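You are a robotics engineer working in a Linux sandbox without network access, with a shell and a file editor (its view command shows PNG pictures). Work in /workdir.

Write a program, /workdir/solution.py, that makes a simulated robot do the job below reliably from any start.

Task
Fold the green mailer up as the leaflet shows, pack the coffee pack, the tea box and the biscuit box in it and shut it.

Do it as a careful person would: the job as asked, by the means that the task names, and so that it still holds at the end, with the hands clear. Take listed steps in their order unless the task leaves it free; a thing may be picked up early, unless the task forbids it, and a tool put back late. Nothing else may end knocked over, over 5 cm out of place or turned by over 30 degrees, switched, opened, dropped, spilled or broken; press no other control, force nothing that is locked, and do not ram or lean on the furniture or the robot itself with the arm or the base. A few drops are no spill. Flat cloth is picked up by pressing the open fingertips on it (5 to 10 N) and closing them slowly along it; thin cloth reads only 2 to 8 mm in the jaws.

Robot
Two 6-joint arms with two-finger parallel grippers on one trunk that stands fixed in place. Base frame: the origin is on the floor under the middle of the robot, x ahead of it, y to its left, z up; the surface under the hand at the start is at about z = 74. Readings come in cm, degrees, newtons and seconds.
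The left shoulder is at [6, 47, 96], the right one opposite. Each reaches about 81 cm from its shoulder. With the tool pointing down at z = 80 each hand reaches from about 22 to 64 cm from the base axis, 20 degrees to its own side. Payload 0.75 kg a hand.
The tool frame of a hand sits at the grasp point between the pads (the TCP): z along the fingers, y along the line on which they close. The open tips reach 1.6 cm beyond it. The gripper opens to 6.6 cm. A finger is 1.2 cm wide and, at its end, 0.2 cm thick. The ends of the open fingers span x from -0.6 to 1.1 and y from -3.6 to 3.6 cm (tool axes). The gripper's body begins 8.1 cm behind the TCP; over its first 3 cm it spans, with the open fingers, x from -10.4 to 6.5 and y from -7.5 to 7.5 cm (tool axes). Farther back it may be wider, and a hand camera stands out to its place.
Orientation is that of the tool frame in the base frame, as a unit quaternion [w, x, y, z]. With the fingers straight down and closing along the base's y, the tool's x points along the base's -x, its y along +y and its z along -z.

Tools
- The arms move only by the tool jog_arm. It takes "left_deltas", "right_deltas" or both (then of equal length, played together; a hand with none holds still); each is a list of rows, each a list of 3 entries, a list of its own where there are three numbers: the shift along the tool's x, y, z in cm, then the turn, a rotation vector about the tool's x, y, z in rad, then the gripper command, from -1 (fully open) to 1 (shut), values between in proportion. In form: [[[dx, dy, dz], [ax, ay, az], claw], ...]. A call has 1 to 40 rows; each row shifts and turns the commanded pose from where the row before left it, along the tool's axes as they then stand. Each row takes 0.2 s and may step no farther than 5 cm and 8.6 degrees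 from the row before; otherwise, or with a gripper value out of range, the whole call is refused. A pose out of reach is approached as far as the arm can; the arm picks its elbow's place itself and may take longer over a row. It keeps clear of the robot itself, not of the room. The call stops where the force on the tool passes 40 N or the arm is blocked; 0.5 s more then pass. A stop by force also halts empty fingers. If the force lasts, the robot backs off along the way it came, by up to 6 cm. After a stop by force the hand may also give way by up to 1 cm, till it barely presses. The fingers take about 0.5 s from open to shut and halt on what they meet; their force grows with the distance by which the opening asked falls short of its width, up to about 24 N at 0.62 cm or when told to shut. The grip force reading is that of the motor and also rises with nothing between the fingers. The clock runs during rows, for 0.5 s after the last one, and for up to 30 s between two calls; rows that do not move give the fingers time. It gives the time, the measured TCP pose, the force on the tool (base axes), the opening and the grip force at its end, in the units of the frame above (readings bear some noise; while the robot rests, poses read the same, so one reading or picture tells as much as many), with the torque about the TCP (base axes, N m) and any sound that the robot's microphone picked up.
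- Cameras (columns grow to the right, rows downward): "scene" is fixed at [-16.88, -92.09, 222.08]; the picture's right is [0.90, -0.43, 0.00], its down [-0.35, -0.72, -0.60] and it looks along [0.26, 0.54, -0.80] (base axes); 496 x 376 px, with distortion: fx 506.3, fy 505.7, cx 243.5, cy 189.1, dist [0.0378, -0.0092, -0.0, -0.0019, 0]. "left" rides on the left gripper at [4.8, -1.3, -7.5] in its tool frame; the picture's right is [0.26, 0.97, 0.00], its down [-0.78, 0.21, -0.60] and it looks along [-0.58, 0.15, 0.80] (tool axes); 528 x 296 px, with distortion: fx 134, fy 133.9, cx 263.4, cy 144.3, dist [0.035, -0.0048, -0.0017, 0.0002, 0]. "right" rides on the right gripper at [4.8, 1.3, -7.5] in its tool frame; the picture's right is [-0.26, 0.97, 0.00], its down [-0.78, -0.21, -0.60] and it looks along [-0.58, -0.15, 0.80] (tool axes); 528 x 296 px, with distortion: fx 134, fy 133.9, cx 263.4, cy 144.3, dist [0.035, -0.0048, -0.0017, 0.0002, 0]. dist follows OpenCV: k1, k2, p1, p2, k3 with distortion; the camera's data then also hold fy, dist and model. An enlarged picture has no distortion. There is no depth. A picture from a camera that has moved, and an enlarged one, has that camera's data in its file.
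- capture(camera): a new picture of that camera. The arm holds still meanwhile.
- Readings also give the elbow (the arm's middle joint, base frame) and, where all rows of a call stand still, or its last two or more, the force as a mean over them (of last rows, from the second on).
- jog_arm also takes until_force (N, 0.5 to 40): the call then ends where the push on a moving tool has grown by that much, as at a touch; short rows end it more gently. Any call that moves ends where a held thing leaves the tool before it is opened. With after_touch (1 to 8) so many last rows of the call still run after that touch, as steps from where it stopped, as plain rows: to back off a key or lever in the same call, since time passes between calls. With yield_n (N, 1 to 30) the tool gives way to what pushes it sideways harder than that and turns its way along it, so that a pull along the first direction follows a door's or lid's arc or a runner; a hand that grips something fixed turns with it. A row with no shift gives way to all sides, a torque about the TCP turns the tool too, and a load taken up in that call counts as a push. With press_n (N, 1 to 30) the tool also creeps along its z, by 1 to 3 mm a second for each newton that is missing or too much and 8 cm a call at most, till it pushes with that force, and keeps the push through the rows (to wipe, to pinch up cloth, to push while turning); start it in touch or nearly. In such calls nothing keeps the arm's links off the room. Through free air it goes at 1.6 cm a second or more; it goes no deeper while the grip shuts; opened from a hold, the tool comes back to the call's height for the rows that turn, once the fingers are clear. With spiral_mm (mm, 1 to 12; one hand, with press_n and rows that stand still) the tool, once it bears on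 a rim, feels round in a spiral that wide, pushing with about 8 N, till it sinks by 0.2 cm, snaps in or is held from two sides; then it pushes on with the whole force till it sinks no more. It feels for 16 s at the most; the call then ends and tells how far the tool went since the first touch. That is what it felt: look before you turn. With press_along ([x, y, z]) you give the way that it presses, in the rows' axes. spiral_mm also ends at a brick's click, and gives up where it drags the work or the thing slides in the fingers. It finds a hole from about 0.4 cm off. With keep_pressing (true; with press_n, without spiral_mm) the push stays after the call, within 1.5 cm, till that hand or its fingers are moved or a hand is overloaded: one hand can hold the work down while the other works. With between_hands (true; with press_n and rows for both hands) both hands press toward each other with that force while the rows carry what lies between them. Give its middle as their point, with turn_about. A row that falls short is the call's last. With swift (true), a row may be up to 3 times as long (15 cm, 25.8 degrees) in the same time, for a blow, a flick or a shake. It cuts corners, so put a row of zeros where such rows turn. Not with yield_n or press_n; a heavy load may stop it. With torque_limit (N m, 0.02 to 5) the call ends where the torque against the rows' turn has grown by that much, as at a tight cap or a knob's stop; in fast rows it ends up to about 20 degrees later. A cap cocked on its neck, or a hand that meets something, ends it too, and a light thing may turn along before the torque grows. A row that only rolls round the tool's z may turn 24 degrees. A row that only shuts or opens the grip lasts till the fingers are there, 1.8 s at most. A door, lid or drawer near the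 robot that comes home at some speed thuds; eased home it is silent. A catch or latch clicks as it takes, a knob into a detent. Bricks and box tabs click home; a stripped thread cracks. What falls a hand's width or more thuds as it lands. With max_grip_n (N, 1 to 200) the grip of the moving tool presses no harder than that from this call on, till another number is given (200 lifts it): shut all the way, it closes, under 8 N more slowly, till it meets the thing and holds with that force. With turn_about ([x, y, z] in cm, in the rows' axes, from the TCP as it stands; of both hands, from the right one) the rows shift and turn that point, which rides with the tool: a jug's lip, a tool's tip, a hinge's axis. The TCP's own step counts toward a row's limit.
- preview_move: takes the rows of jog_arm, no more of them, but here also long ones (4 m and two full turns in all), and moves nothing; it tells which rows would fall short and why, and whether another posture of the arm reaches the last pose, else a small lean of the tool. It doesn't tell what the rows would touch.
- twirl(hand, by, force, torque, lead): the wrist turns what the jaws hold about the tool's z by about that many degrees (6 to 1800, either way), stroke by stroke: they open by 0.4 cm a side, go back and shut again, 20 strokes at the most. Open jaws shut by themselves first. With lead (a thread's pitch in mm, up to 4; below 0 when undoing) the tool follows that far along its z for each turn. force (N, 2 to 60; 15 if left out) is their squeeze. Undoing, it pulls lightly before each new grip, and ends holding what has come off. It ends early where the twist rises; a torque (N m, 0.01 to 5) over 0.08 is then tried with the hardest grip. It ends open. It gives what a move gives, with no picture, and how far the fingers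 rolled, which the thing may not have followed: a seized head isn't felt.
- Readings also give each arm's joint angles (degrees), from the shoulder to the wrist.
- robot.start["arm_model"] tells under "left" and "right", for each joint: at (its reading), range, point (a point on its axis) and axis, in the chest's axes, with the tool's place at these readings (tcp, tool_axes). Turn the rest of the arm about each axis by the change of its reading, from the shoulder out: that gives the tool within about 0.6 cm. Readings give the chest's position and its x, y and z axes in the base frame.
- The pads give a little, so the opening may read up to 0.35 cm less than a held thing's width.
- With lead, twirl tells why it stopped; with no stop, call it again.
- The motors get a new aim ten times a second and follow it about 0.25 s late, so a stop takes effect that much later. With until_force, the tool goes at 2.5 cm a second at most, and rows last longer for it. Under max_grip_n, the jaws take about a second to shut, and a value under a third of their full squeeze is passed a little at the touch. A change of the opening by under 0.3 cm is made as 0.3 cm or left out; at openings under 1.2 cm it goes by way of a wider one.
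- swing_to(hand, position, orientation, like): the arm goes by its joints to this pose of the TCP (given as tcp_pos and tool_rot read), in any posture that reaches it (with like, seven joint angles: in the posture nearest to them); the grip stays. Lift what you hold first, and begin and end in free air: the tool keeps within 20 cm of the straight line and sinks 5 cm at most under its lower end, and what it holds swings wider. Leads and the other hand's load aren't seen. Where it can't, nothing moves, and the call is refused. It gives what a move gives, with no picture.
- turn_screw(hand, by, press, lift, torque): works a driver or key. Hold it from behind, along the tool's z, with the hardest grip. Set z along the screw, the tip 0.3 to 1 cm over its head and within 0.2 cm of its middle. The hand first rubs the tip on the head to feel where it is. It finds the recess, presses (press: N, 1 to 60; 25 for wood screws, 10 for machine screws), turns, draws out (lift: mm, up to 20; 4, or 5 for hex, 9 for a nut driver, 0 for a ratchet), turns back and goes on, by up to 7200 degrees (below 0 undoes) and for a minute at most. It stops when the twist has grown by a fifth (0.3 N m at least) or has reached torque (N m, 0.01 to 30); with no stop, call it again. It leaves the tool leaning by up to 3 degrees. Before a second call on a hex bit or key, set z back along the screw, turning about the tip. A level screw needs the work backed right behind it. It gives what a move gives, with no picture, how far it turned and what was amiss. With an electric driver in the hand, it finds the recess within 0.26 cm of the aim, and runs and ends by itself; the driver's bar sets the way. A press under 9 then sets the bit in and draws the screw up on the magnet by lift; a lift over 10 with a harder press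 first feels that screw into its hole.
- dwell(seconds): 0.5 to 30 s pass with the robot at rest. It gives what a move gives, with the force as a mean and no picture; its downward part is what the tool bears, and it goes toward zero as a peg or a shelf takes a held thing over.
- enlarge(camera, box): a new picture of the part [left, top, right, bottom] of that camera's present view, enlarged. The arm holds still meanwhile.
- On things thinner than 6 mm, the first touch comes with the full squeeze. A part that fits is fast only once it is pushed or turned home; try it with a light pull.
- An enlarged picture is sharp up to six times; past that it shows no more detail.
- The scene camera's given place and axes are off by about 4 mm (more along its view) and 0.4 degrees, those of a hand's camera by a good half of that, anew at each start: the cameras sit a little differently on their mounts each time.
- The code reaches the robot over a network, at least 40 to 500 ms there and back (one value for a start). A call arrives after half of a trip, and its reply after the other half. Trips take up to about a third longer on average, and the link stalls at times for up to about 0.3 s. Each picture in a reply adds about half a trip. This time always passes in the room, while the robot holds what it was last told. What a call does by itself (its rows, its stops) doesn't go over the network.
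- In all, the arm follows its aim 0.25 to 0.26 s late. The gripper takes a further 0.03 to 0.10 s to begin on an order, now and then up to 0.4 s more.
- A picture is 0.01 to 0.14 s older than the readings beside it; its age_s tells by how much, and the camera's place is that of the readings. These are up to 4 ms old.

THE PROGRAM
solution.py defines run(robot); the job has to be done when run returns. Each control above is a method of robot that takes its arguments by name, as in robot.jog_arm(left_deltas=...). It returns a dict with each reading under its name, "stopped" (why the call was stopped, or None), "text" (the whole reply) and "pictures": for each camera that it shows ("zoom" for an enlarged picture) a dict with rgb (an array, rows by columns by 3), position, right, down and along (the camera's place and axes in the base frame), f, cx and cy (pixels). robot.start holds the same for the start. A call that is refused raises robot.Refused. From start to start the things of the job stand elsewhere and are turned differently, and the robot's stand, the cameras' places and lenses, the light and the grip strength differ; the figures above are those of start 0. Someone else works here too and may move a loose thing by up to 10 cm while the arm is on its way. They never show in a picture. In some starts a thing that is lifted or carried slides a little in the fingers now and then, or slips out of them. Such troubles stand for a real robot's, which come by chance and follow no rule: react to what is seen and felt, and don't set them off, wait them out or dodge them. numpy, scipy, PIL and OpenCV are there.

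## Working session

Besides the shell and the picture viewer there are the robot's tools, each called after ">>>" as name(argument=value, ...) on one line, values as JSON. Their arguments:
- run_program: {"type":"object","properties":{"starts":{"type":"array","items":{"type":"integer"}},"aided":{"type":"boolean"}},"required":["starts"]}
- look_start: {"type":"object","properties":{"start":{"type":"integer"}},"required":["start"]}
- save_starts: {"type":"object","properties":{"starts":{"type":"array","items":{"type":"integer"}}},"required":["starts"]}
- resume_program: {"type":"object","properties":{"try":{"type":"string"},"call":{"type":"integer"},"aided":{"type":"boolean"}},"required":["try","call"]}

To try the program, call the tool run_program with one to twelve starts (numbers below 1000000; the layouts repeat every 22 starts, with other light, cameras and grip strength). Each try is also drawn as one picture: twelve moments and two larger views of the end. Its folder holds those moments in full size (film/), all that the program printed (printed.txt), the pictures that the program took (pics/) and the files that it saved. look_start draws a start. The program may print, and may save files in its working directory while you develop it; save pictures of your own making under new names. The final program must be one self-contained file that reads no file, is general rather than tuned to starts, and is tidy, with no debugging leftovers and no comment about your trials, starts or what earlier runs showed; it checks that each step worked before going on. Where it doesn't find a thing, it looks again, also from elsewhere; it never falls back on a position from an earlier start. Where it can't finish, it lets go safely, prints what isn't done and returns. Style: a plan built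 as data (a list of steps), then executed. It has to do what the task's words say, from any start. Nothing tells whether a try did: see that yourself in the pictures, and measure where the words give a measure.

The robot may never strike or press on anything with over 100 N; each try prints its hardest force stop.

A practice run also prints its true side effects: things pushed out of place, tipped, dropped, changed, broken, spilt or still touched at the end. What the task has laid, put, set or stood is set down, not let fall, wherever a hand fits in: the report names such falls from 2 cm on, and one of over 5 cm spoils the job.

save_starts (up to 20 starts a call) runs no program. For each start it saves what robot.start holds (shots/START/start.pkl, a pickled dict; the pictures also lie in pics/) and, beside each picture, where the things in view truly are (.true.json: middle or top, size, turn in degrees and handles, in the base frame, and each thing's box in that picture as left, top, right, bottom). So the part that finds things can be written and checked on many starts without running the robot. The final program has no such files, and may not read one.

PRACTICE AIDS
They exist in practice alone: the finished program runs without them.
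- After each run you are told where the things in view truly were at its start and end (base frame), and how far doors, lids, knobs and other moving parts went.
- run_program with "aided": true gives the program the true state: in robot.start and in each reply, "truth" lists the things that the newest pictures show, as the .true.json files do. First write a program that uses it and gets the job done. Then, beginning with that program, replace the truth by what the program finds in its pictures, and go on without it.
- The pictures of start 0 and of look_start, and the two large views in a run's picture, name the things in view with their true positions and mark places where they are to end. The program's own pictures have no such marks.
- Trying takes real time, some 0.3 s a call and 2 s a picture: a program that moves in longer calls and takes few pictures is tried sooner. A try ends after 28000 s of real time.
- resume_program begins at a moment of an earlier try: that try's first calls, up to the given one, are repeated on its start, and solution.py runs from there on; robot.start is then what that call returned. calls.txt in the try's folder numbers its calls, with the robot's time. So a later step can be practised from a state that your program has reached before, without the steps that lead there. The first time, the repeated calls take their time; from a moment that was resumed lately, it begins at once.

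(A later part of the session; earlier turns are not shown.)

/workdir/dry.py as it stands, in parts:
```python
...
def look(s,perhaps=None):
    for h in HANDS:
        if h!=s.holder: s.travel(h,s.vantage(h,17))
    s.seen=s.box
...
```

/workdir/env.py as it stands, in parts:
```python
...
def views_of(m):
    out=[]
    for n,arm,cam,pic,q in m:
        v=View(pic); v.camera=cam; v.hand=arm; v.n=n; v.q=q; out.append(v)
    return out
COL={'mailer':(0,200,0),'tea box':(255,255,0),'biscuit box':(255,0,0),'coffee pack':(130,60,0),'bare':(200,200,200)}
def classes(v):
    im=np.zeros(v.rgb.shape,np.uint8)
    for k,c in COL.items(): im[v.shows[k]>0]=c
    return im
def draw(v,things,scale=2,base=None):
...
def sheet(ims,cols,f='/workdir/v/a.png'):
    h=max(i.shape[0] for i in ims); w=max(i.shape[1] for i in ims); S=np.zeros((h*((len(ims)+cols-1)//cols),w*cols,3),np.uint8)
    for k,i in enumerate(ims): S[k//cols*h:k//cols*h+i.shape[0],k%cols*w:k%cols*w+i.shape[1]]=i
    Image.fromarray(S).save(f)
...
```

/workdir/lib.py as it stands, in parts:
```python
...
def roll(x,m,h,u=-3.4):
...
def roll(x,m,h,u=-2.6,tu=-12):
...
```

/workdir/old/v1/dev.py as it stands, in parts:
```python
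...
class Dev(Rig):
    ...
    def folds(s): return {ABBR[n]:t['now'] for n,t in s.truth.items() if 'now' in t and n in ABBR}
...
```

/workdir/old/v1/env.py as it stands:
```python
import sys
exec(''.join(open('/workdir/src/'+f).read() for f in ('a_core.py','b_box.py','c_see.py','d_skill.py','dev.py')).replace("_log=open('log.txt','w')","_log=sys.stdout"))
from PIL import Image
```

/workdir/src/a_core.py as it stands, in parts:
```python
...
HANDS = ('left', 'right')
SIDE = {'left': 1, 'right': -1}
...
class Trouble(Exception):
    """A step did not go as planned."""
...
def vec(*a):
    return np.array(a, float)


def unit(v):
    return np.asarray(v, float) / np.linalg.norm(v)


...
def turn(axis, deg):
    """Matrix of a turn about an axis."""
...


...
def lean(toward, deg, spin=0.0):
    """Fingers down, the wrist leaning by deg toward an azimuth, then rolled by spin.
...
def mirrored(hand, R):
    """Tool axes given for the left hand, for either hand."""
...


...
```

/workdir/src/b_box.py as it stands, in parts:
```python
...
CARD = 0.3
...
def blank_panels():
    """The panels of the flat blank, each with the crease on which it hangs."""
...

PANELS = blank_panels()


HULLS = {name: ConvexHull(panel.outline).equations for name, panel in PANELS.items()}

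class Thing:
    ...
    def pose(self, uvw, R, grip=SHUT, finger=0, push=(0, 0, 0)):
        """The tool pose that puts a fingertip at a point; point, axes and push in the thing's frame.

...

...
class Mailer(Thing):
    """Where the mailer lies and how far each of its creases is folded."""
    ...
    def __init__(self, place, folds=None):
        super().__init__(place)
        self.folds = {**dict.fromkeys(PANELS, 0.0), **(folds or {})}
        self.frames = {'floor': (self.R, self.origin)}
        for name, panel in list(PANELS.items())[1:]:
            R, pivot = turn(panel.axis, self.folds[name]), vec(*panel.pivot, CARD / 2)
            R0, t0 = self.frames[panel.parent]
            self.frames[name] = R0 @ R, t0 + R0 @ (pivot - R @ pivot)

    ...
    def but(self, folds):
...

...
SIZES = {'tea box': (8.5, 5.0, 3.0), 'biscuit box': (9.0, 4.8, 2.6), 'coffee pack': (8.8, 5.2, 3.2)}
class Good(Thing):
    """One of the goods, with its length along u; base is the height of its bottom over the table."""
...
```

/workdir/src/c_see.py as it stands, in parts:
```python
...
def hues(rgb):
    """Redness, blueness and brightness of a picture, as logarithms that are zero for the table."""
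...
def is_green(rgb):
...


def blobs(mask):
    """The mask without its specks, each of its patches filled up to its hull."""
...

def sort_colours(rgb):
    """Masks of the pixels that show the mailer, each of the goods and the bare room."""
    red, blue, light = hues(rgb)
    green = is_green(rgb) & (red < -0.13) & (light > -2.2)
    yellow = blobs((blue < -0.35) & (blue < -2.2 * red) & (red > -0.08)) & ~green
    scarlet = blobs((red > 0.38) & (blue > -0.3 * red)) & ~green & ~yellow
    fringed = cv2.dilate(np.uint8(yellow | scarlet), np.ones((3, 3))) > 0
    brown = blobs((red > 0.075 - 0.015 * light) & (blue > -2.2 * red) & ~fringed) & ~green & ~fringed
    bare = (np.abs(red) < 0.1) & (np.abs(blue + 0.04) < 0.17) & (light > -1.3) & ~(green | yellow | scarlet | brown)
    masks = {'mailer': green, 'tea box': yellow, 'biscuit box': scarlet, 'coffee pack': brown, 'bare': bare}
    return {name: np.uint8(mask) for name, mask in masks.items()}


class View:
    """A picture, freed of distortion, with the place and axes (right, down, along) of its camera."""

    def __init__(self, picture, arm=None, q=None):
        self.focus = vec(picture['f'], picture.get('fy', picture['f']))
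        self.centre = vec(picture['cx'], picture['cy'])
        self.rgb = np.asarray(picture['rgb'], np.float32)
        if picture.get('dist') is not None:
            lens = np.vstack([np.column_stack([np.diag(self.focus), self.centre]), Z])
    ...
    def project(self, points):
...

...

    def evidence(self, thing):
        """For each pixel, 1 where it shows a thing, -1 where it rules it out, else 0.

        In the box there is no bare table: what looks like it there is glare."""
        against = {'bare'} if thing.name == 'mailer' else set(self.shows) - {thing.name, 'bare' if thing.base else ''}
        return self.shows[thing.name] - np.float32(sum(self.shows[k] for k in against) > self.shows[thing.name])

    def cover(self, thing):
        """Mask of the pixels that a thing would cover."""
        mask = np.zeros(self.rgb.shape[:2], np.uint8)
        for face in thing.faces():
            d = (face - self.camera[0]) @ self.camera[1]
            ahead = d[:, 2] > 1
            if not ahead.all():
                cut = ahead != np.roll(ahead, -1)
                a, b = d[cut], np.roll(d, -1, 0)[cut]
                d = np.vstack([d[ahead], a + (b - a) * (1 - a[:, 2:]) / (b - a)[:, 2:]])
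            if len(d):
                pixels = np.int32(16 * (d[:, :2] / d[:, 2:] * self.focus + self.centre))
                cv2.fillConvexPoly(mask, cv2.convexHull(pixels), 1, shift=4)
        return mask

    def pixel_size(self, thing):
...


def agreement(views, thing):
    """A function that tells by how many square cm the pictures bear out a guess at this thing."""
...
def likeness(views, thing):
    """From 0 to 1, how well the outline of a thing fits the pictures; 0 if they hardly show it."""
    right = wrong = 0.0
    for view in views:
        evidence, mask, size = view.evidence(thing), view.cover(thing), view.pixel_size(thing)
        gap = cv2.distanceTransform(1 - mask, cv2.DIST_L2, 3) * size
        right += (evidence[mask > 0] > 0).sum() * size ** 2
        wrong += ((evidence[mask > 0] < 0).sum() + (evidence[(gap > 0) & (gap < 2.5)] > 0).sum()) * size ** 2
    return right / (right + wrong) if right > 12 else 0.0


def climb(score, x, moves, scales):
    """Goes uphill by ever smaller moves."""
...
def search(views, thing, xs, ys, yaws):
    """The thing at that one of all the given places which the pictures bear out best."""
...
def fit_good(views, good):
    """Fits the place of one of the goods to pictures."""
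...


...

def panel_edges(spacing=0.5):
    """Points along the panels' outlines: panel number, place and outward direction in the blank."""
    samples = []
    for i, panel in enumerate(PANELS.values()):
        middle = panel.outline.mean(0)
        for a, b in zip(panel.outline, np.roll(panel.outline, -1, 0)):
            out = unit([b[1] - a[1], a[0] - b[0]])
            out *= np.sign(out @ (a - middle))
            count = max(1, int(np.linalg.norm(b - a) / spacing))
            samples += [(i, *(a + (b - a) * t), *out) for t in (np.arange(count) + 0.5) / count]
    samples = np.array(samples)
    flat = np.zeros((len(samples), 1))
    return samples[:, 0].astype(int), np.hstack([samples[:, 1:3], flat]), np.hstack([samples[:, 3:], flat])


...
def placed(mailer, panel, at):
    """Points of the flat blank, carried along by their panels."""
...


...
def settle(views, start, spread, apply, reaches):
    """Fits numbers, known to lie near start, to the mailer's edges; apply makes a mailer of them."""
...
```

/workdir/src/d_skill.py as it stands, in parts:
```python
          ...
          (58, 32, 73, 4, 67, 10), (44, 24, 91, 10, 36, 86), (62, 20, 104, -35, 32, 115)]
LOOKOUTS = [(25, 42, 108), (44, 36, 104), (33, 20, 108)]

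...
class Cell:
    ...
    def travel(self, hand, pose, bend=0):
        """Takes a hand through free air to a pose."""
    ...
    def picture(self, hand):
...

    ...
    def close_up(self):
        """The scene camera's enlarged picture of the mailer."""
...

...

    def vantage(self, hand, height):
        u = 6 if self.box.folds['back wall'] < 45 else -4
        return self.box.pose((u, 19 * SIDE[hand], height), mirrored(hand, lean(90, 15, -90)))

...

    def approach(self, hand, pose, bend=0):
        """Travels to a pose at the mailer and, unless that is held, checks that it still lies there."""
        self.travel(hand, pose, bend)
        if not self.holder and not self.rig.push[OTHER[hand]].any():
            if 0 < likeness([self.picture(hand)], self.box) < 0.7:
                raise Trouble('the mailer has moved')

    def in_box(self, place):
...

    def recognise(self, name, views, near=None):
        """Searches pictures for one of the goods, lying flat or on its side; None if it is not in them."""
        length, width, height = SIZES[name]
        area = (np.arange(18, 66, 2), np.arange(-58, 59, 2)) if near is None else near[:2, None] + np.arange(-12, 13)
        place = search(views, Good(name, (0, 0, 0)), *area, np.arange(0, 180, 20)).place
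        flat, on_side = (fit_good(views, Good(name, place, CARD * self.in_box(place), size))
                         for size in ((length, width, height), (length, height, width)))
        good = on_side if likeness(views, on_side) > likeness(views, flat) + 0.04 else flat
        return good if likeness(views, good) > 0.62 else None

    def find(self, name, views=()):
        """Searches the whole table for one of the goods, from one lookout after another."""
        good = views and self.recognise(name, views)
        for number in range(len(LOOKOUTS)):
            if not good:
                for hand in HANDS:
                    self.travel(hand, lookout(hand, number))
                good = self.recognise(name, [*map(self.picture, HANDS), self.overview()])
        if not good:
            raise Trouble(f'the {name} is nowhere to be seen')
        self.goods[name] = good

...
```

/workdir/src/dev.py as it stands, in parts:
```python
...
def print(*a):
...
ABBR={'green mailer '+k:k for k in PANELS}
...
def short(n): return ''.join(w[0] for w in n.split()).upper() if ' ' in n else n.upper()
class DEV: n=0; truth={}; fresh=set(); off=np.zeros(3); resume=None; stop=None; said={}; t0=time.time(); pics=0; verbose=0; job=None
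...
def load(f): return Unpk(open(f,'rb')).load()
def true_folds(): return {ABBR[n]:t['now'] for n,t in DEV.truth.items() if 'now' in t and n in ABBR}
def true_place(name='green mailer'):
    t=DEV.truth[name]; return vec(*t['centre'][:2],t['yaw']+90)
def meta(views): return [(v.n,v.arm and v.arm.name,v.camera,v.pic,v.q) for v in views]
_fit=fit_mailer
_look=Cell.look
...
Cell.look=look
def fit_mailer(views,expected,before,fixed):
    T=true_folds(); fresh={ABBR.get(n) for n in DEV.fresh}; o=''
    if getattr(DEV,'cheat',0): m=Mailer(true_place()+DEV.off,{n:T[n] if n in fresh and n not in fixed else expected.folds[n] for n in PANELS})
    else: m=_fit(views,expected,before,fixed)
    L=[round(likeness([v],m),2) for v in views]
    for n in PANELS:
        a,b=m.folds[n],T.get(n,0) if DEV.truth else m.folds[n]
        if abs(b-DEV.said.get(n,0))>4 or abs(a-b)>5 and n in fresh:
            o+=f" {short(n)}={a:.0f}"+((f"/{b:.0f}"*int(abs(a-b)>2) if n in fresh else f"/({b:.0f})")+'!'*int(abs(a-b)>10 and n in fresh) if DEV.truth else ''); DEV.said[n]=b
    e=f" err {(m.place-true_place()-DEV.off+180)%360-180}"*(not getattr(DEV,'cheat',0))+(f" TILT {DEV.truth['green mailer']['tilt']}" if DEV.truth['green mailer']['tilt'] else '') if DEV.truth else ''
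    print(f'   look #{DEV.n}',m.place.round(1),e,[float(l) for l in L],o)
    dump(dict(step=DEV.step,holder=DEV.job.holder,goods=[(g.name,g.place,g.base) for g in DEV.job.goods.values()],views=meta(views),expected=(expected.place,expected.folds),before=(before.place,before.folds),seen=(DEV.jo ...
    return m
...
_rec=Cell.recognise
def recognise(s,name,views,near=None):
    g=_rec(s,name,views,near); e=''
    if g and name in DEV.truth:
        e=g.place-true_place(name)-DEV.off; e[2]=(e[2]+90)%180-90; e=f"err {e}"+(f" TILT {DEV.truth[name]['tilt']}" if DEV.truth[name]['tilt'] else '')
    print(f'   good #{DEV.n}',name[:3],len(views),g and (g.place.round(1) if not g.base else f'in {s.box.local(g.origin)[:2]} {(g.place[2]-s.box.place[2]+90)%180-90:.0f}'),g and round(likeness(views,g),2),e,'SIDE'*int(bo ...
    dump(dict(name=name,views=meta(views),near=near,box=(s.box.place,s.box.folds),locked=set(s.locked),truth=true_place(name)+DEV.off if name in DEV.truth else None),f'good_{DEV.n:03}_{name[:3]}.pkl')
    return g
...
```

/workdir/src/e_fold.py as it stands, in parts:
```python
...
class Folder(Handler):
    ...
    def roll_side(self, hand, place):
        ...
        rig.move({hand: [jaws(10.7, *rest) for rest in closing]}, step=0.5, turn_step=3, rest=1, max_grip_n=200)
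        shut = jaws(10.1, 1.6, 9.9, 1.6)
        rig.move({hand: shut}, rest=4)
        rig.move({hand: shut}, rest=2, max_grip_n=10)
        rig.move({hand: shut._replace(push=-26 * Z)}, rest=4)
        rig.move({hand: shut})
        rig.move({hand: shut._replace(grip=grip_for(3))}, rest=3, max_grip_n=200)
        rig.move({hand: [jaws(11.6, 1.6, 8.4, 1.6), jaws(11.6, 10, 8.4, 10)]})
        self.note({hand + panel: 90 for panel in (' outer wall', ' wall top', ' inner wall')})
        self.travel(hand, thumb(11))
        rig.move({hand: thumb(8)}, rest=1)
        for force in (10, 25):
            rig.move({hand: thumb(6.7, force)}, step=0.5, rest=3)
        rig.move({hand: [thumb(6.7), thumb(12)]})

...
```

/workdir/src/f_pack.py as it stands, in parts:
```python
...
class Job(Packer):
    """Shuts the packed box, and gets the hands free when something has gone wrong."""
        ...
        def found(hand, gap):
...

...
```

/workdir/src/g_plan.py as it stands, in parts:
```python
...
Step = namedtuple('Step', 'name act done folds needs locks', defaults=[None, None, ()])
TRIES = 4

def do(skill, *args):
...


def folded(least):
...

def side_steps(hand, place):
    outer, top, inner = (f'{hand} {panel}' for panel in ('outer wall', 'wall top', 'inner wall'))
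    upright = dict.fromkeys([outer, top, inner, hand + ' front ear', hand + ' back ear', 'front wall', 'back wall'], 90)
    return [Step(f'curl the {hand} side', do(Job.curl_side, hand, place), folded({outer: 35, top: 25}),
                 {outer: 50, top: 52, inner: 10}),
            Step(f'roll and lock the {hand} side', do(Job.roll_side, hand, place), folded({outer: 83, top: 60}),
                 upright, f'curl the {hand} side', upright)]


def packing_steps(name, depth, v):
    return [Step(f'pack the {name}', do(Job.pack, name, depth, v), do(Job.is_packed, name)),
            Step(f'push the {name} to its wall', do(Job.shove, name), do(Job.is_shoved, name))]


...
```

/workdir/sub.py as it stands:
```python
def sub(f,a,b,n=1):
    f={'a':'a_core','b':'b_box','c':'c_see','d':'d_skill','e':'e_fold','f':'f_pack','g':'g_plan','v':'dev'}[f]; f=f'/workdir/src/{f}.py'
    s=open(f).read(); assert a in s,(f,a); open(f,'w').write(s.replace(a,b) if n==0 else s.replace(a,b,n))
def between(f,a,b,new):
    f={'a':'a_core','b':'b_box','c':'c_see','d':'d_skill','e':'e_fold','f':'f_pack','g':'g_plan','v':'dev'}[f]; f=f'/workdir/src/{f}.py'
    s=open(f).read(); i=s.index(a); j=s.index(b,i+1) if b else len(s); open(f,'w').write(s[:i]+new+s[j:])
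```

View /workdir/v/a.png

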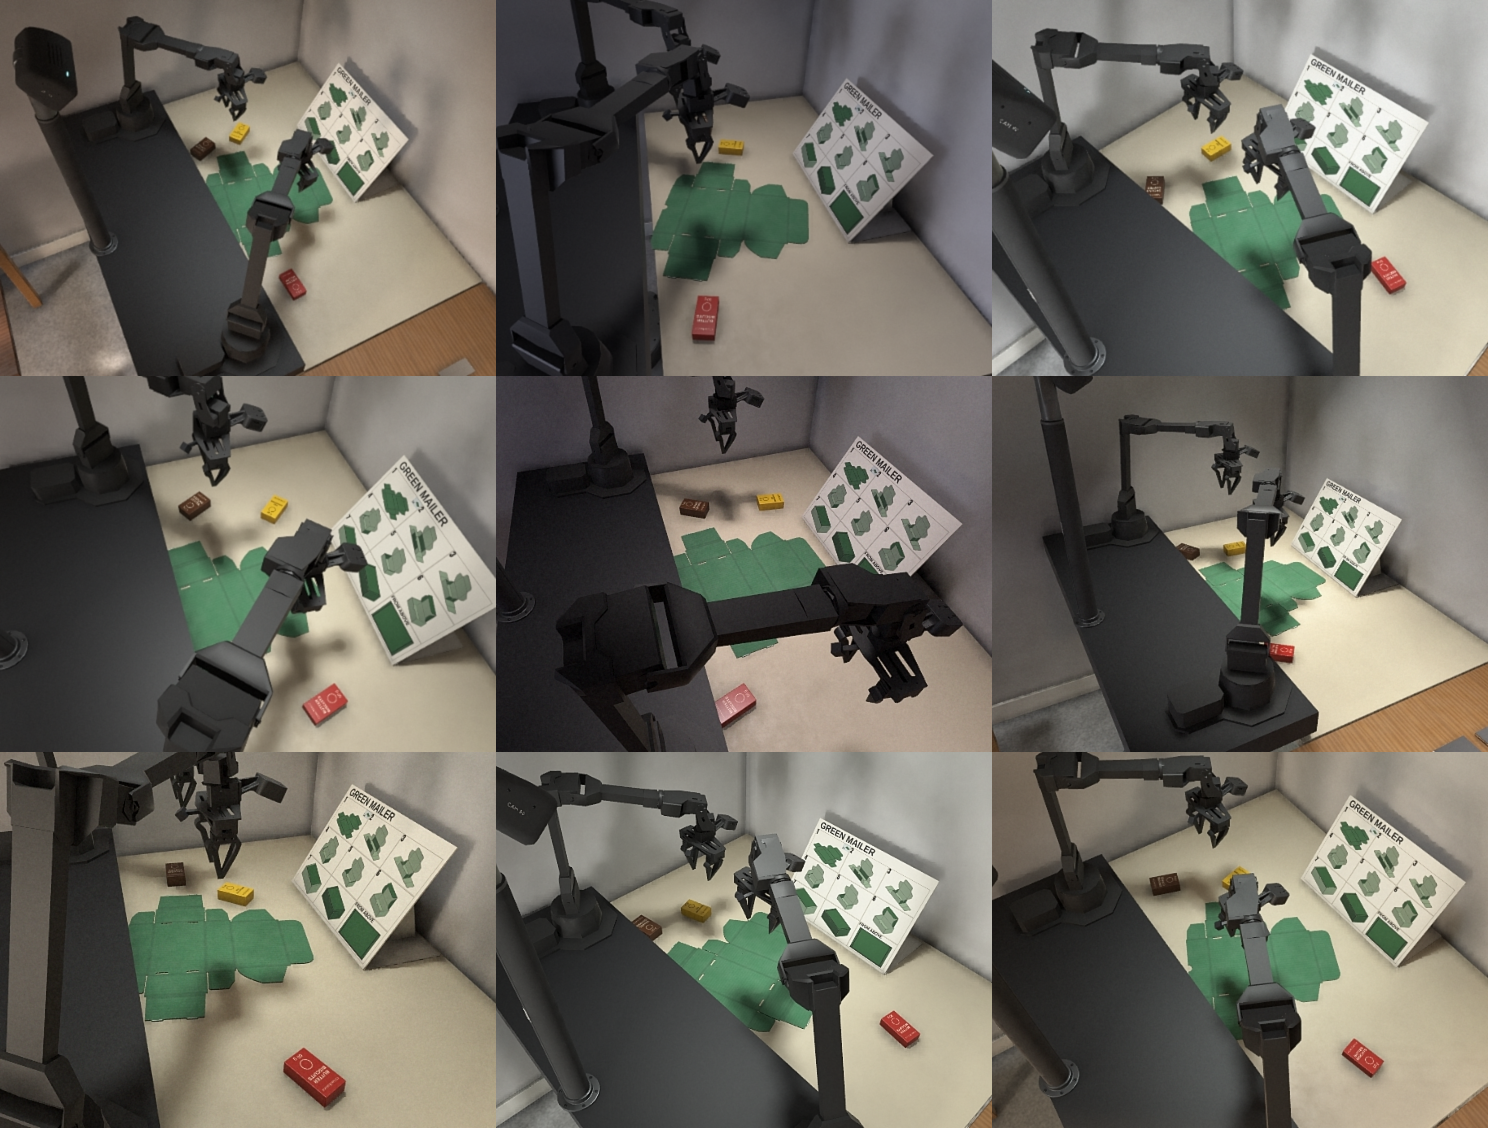

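```bash
cd /workdir && python3 - <<'E'
from sub import *
# one fold for both creases of a wall's top
sub('b','''PANELS = blank_panels()


HULLS''','''PANELS = blank_panels()
FOLDS = [name for name in PANELS if name != 'floor' and 'top' not in name]  # a wall's top bends as its inner wall does
HULLS''')
sub('b','''dict.fromkeys(PANELS, 0.0)''','''dict.fromkeys(FOLDS, 0.0)''')
sub('b','''            R, pivot = turn(panel.axis, self.folds[name]), vec(*panel.pivot, CARD / 2)
''','''            R = turn(panel.axis, self.folds[name.replace('wall top', 'inner wall')])
            pivot = vec(*panel.pivot, CARD / 2)
''')
sub('e','''(' outer wall', ' wall top', ' inner wall')''','''(' outer wall', ' inner wall')''')
between('g','def side_steps','def packing_steps','''def side_steps(hand, place):
    outer, inner = hand + ' outer wall', hand + ' inner wall'
    upright = dict.fromkeys([outer, inner, hand + ' front ear', hand + ' back ear', 'front wall', 'back wall'], 90)
    return [Step(f'curl the {hand} side', do(Job.curl_side, hand, place), folded({outer: 35, inner: 15}),
                 {outer: 50, inner: 31}),
            Step(f'roll and lock the {hand} side', do(Job.roll_side, hand, place), folded({outer: 80, inner: 80}),
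                 upright, f'curl the {hand} side', upright)]


''')
sub('g','TRIES = 4','TRIES = 6')
between('c','def sort_colours(','class View','''def sort_colours(rgb):
    """For each pixel, whether it shows the mailer, one of its cut edges, one of the goods, or something pale."""
    red, blue, light = hues(rgb)
    green = is_green(rgb) & (red < -0.13) & (light > -2.2)
    yellow = blobs((blue < -0.35) & (blue < -2.2 * red) & (red > -0.08)) & ~green
    scarlet = blobs((red > 0.38) & (blue > -0.3 * red)) & ~green & ~yellow
    fringed = cv2.dilate(np.uint8(yellow | scarlet), np.ones((3, 3))) > 0
    brown = blobs((red > 0.075 - 0.015 * light) & (blue > -2.2 * red) & ~fringed) & ~green & ~fringed
    pale = (light > -0.85) & ~(green | yellow | scarlet)
    bare = pale & (np.abs(red) < 0.1) & (np.abs(blue + 0.04) < 0.17) & ~brown
    tint = np.where(light > -1.7, np.clip(red, -0.35, 0), -0.35).astype(np.float32)
    cut = np.clip(cv2.morphologyEx(tint, cv2.MORPH_TOPHAT, np.ones((7, 7))) / 0.15 - 0.3, 0, 1)
    cut *= cv2.blur(np.float32(green), (9, 9)) > 0.3
    masks = {'mailer': green, 'tea box': yellow, 'biscuit box': scarlet, 'coffee pack': brown,
             'pale': pale, 'bare': bare, 'cut': cut}
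    return {name: np.float32(mask) for name, mask in masks.items()}


''')
between('c','    def evidence(','    def cover(','''    def evidence(self, thing):
        """For each pixel, how far it speaks for a thing (up to 1) or against it (-1).

        In the box there is no bare table: what is pale there is glare on the goods."""
        shows = self.shows
        if thing.name == 'mailer':
            return shows['mailer'] - shows['bare']
        against = np.max([shows[name] for name in ('mailer', 'bare', *SIZES)], 0)
        if thing.base:
            against = np.where(shows['pale'], -0.5, against)
        return np.where(shows[thing.name], 1, -against).astype(np.float32)

''')
sub('c','''(evidence[(gap > 0) & (gap < 2.5)] > 0)''','''(evidence[(gap > 0) & (gap < 2.5)] == 1)''')
between('c','def fit_mailer(',None,'''def cut_edge_support(views, mailer):
    """A function that tells how many cm of a guess's cut edges run along the tan lines in the pictures."""
    lines = [cv2.GaussianBlur(cv2.dilate(view.shows['cut'], np.ones((3, 3))), (0, 0), 0.25 / view.pixel_size(mailer))
             for view in views]

    def score(guess):
        points = placed(guess, EDGE_PANEL[EDGE_CUT], EDGE_AT[EDGE_CUT] + Z * CARD / 2)
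        return EDGE_SPACING * sum(map_coordinates(line, view.project(points).T[::-1], order=1).sum()
                                  for view, line in zip(views, lines))
    return score


def fit_mailer(views, expected, before, locked):
    """Fits the mailer's place, and those of its folds that are creased but not locked, to pictures.

    What they don't show stays as expected; what was to change may be anywhere on its way."""
    names = [name for name in FOLDS if name not in locked and (expected.folds[name] or before.folds[name])]
    start, old = (np.r_[box.place, [box.folds[name] for name in names]] for box in (expected, before))
    slack = np.r_[1, 1, 4, np.full(len(names), 6.0)] + np.abs(start - old) / 3
    basis = dict(zip(['x', 'y', 'yaw'] + names, np.diag([1, 1, 3] + [8.0] * len(names))))
    moves = list(basis.values())
    pairs = [basis[a] - basis[b] for a, b in zip(names, names[1:]) if (PANELS[a].axis == PANELS[b].axis).all()]
    areas, lines = agreement(views, expected), cut_edge_support(views, expected)

    def apply(x):
        return Mailer(x[:3], {**expected.folds, **dict(zip(names, x[3:]))})

    def score(x):
        guess = apply(x)
        return areas(guess) + lines(guess) - 3 * np.log1p(((x - start) / slack) ** 2).sum()

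    def sweep(x):
        for i in range(3, len(x)):
            angles = np.arange(min(start[i], old[i]) - 32, max(start[i], old[i]) + 33, 8)
            x = max([x] + [np.r_[x[:i], angle, x[i + 1:]] for angle in angles], key=score)
        return x

    firsts = np.linspace(start, old, 3 if np.abs(start - old).max() > 2 else 1)
    firsts = [*firsts, *(climb(score, x, moves[:3], [1])[0] for x in firsts)]
    x = max((climb(score, sweep(x), moves, [1]) for x in firsts), key=lambda found: found[1])[0]
    x = climb(score, sweep(x), moves + pairs, (1, 0.4))[0]
    return apply(settle(views, x, np.r_[1, 1, 3, np.full(len(names), 3.0)], apply, (5, 3, 2)))
''')
between('c','def panel_edges(','Match = ','''EDGE_SPACING = 0.5


def panel_edges():
    """Points along the panels' outlines: panel number, place, outward direction, and whether no crease is there."""
    samples = []
    for i, (name, panel) in enumerate(PANELS.items()):
        middle = panel.outline.mean(0)
        joined = [HULLS[other] for other in PANELS if other == panel.parent or PANELS[other].parent == name]
        for a, b in zip(panel.outline, np.roll(panel.outline, -1, 0)):
            out = unit([b[1] - a[1], a[0] - b[0]])
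            out *= np.sign(out @ (a - middle))
            count = max(1, int(np.linalg.norm(b - a) / EDGE_SPACING))
            for at in a + (b - a) * (np.arange(count)[:, None] + 0.5) / count:
                samples.append((i, (*at, 0), (*out, 0), min((hull @ (*at, 1)).max() for hull in joined) > 0.1))
    return map(np.array, zip(*samples))


EDGE_PANEL, EDGE_AT, EDGE_OUT, EDGE_CUT = panel_edges()
''')
between('d','    def vantage(','    def approach(','''    def vantage(self, hand, v, w, leaning):
        u = 9 if self.box.folds['back wall'] < 45 else 0
        return self.box.pose((u, v * SIDE[hand], w), mirrored(hand, lean(90, leaning, -90)))

    def look(self, perhaps=None):
        """Finds where the mailer lies and how it is folded, with more pictures if it is not as expected.

        Its folds may lie anywhere between the expected ones and those given, or else those last seen."""
        hands, views = [hand for hand in HANDS if hand != self.holder], []
        other = self.seen.but(perhaps or {})
        for stands, enough in zip(VANTAGES, (0.92, 0.8)):
            for hand, stand in product(hands, stands):
                self.travel(hand, self.vantage(hand, *stand))
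                views.append(self.picture(hand))
            views.append(self.close_up())
            box = fit_mailer(views, self.box, other, self.locked)
            if likeness(views, box) < 0.92:
                near = [at + np.arange(-8, 9) * step for at, step in zip(self.box.place, (1.6, 1.6, 5))]
                moved = search(views, self.box, *near)
                moved = fit_mailer(views, moved, other.at(moved.place), self.locked)
                box = max(box, moved, key=lambda guess: likeness(views, guess))
            if likeness(views, box) > enough:
                self.box = self.seen = box
                return
        raise Trouble('the mailer is not to be seen clearly')

''')
sub('d','''LOOKOUTS = [''','''# From where a hand looks at the mailer, first and when in doubt: v and w of its fingertips, and its lean.
VANTAGES = [[(19, 21, 18), (29, 15, 52)], [(27, 29, 30)]]
LOOKOUTS = [''')
between('d','    def recognise(','    def find(','''    def recognise(self, name, views, near=None):
        """Searches pictures for one of the goods, lying flat or on its side; None if it is not in them."""
        length, width, height = SIZES[name]
        area = (np.arange(18, 66, 2), np.arange(-58, 59, 2)) if near is None else near[:2, None] + np.arange(-12, 13)
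        places = [near] * (near is not None) + [search(views, Good(name, (0, 0, 0)), *area, np.arange(0, 180, 20)).place]
        good = None
        for size, place in product(((length, width, height), (length, height, width)), places):
            guess = fit_good(views, Good(name, place, CARD * self.in_box(place), size))
            if likeness(views, guess) > (likeness(views, good) + 0.04 if good else 0.62):
                good = guess
        return good

''')
between('v','def true_folds','def true_place','''def true_folds():
    T={ABBR[n]:t['now'] for n,t in DEV.truth.items() if 'now' in t and n in ABBR}
    for h in HANDS: T[h+' inner wall']=(T.get(h+' inner wall',0)+T.pop(h+' wall top',0))/2
    return T
''')
sub('v','for n in PANELS})','for n in FOLDS})')
sub('v','    for n in PANELS:\n','    for n in FOLDS:\n')
s=open('dry.py').read()
s=s.replace("s.travel(h,s.vantage(h,17))","[s.travel(h,s.vantage(h,*st)) for st in VANTAGES[0]]"); open('dry.py','w').write(s)
s=open('env.py').read()
s=s.replace("'bare':(200,200,200)}","'bare':(200,200,200),'cut':(255,0,255)}").replace("im[v.shows[k]>0]=c","im[v.shows[k]>0.3]=c"); open('env.py','w').write(s)
E
cat > ev.py <<'E'
# ev.py run [looks] : refits recorded looks
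exec(open('/workdir/env.py').read())
from multiprocessing import Pool
def conv(F):
    F=dict(F)
    for h in HANDS:
        if h+' wall top' in F: F[h+' inner wall']=(F.get(h+' inner wall',0)+F.pop(h+' wall top'))/2
    return {k:F.get(k,0) for k in FOLDS}
def one(f):
    d=load(f); V=views_of(d['views']); t=time.time(); P,T,fresh=d['truth']; T=conv(T)
    E,B=(Mailer(d[k][0],conv(d[k][1])) for k in ('expected','before'))
    m=_fit(V,E,B,d['fixed']); o=''
    for n in FOLDS:
        a,b=m.folds[n],T[n]
        if abs(a-b)>4 and n not in d['fixed']: o+=f" {short(n)}={a:.0f}/"+(f"{b:.0f}"+'!'*int(abs(a-b)>10) if n in fresh else f"({b:.0f})")
    e=(m.place-P+180)%360-180
    return f"{f.split('/')[-2][:3]} {f[-7:-4]} {d.get('step','')[:22]:22} {e[0]:5.2f} {e[1]:5.2f} {e[2]:4.1f} L {likeness(V,m):.2f} {o}"+(' <<<' if np.abs(e[:2]).max()>.4 else '')
if __name__=='__main__':
    F=[]
    for r in sys.argv[1].split(','):
        F+=[f for f in sorted(glob.glob(f'/workdir/runs/{r}*/look_*.pkl')) if len(sys.argv)<3 or str(int(f[-7:-4])) in sys.argv[2:]]
    with Pool(2) as p:
        for l in p.imap(one,F): print(l)
E
python3 dry.py 5 | grep -v "clamp 0.0" ; time python3 ev.py 063 274 281 288 301 308 315 329 346 353 366 380 397; python3 - <<'E'
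exec(open('/workdir/env.py').read())
ims=[]
for n in (329,380):
    for v in views_of(load(f'runs/063_start5/look_{n}.pkl')['views'])[:2]: ims.append(draw(v,[],1.5,classes(v)))
sheet(ims,2)
E
```

```text
start 5
   route #118 left 3 1.9 1.4 2.8 [32. 18. 85. 17. 68. 27.]
roll and lock the left side      16 clamp 1.0 jump 7.8 q5 30.6 lim 24.4 room 3.2 other 4.4
[] 376
063 274 fold the right back ea -0.10 -0.17  0.5 L 0.96  FLAP=-6/(-1) RBE=-47/(-41)
063 281 fold the right back ea -0.09 -0.07  0.3 L 0.96  FLAP=6/(-1) RW=26/21
063 288 fold the right front e -0.10 -0.12  0.6 L 0.97  FLAP=3/(-1) RW=25/21
063 301 fold the left back ear -0.12 -0.18  0.2 L 0.97  FLAP=5/(-1) RBE=93/88
063 308 fold the left back ear -0.06 -0.05  0.0 L 0.97  LID=-6/-0 FLAP=3/(-1) LBE=92/88
063 315 fold the left front ea -0.04 -0.06 -0.1 L 0.97 
063 329 curl the left side     -0.14 -0.07  0.5 L 0.96  LID=5/-0 FLAP=-5/(-1)
063 346 roll and lock the left -0.12 -0.13  0.4 L 0.97  LIW=79/90! RW=16/(21)
063 353 lean the lid back      -0.06 -0.03  0.4 L 0.96  RW=16/(21)
063 366 curl the right side    -0.15 -0.06  0.3 L 0.95 
063 380 curl the right side    -0.09  0.05  0.1 L 0.94  RW=17/21 ROW=19/(0) RIW=-5/23!
063 397 roll and lock the righ -0.07 -0.10  0.3 L 0.95 
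real	0m49.128s
user	1m33.186s
sys	0m0.461s
```

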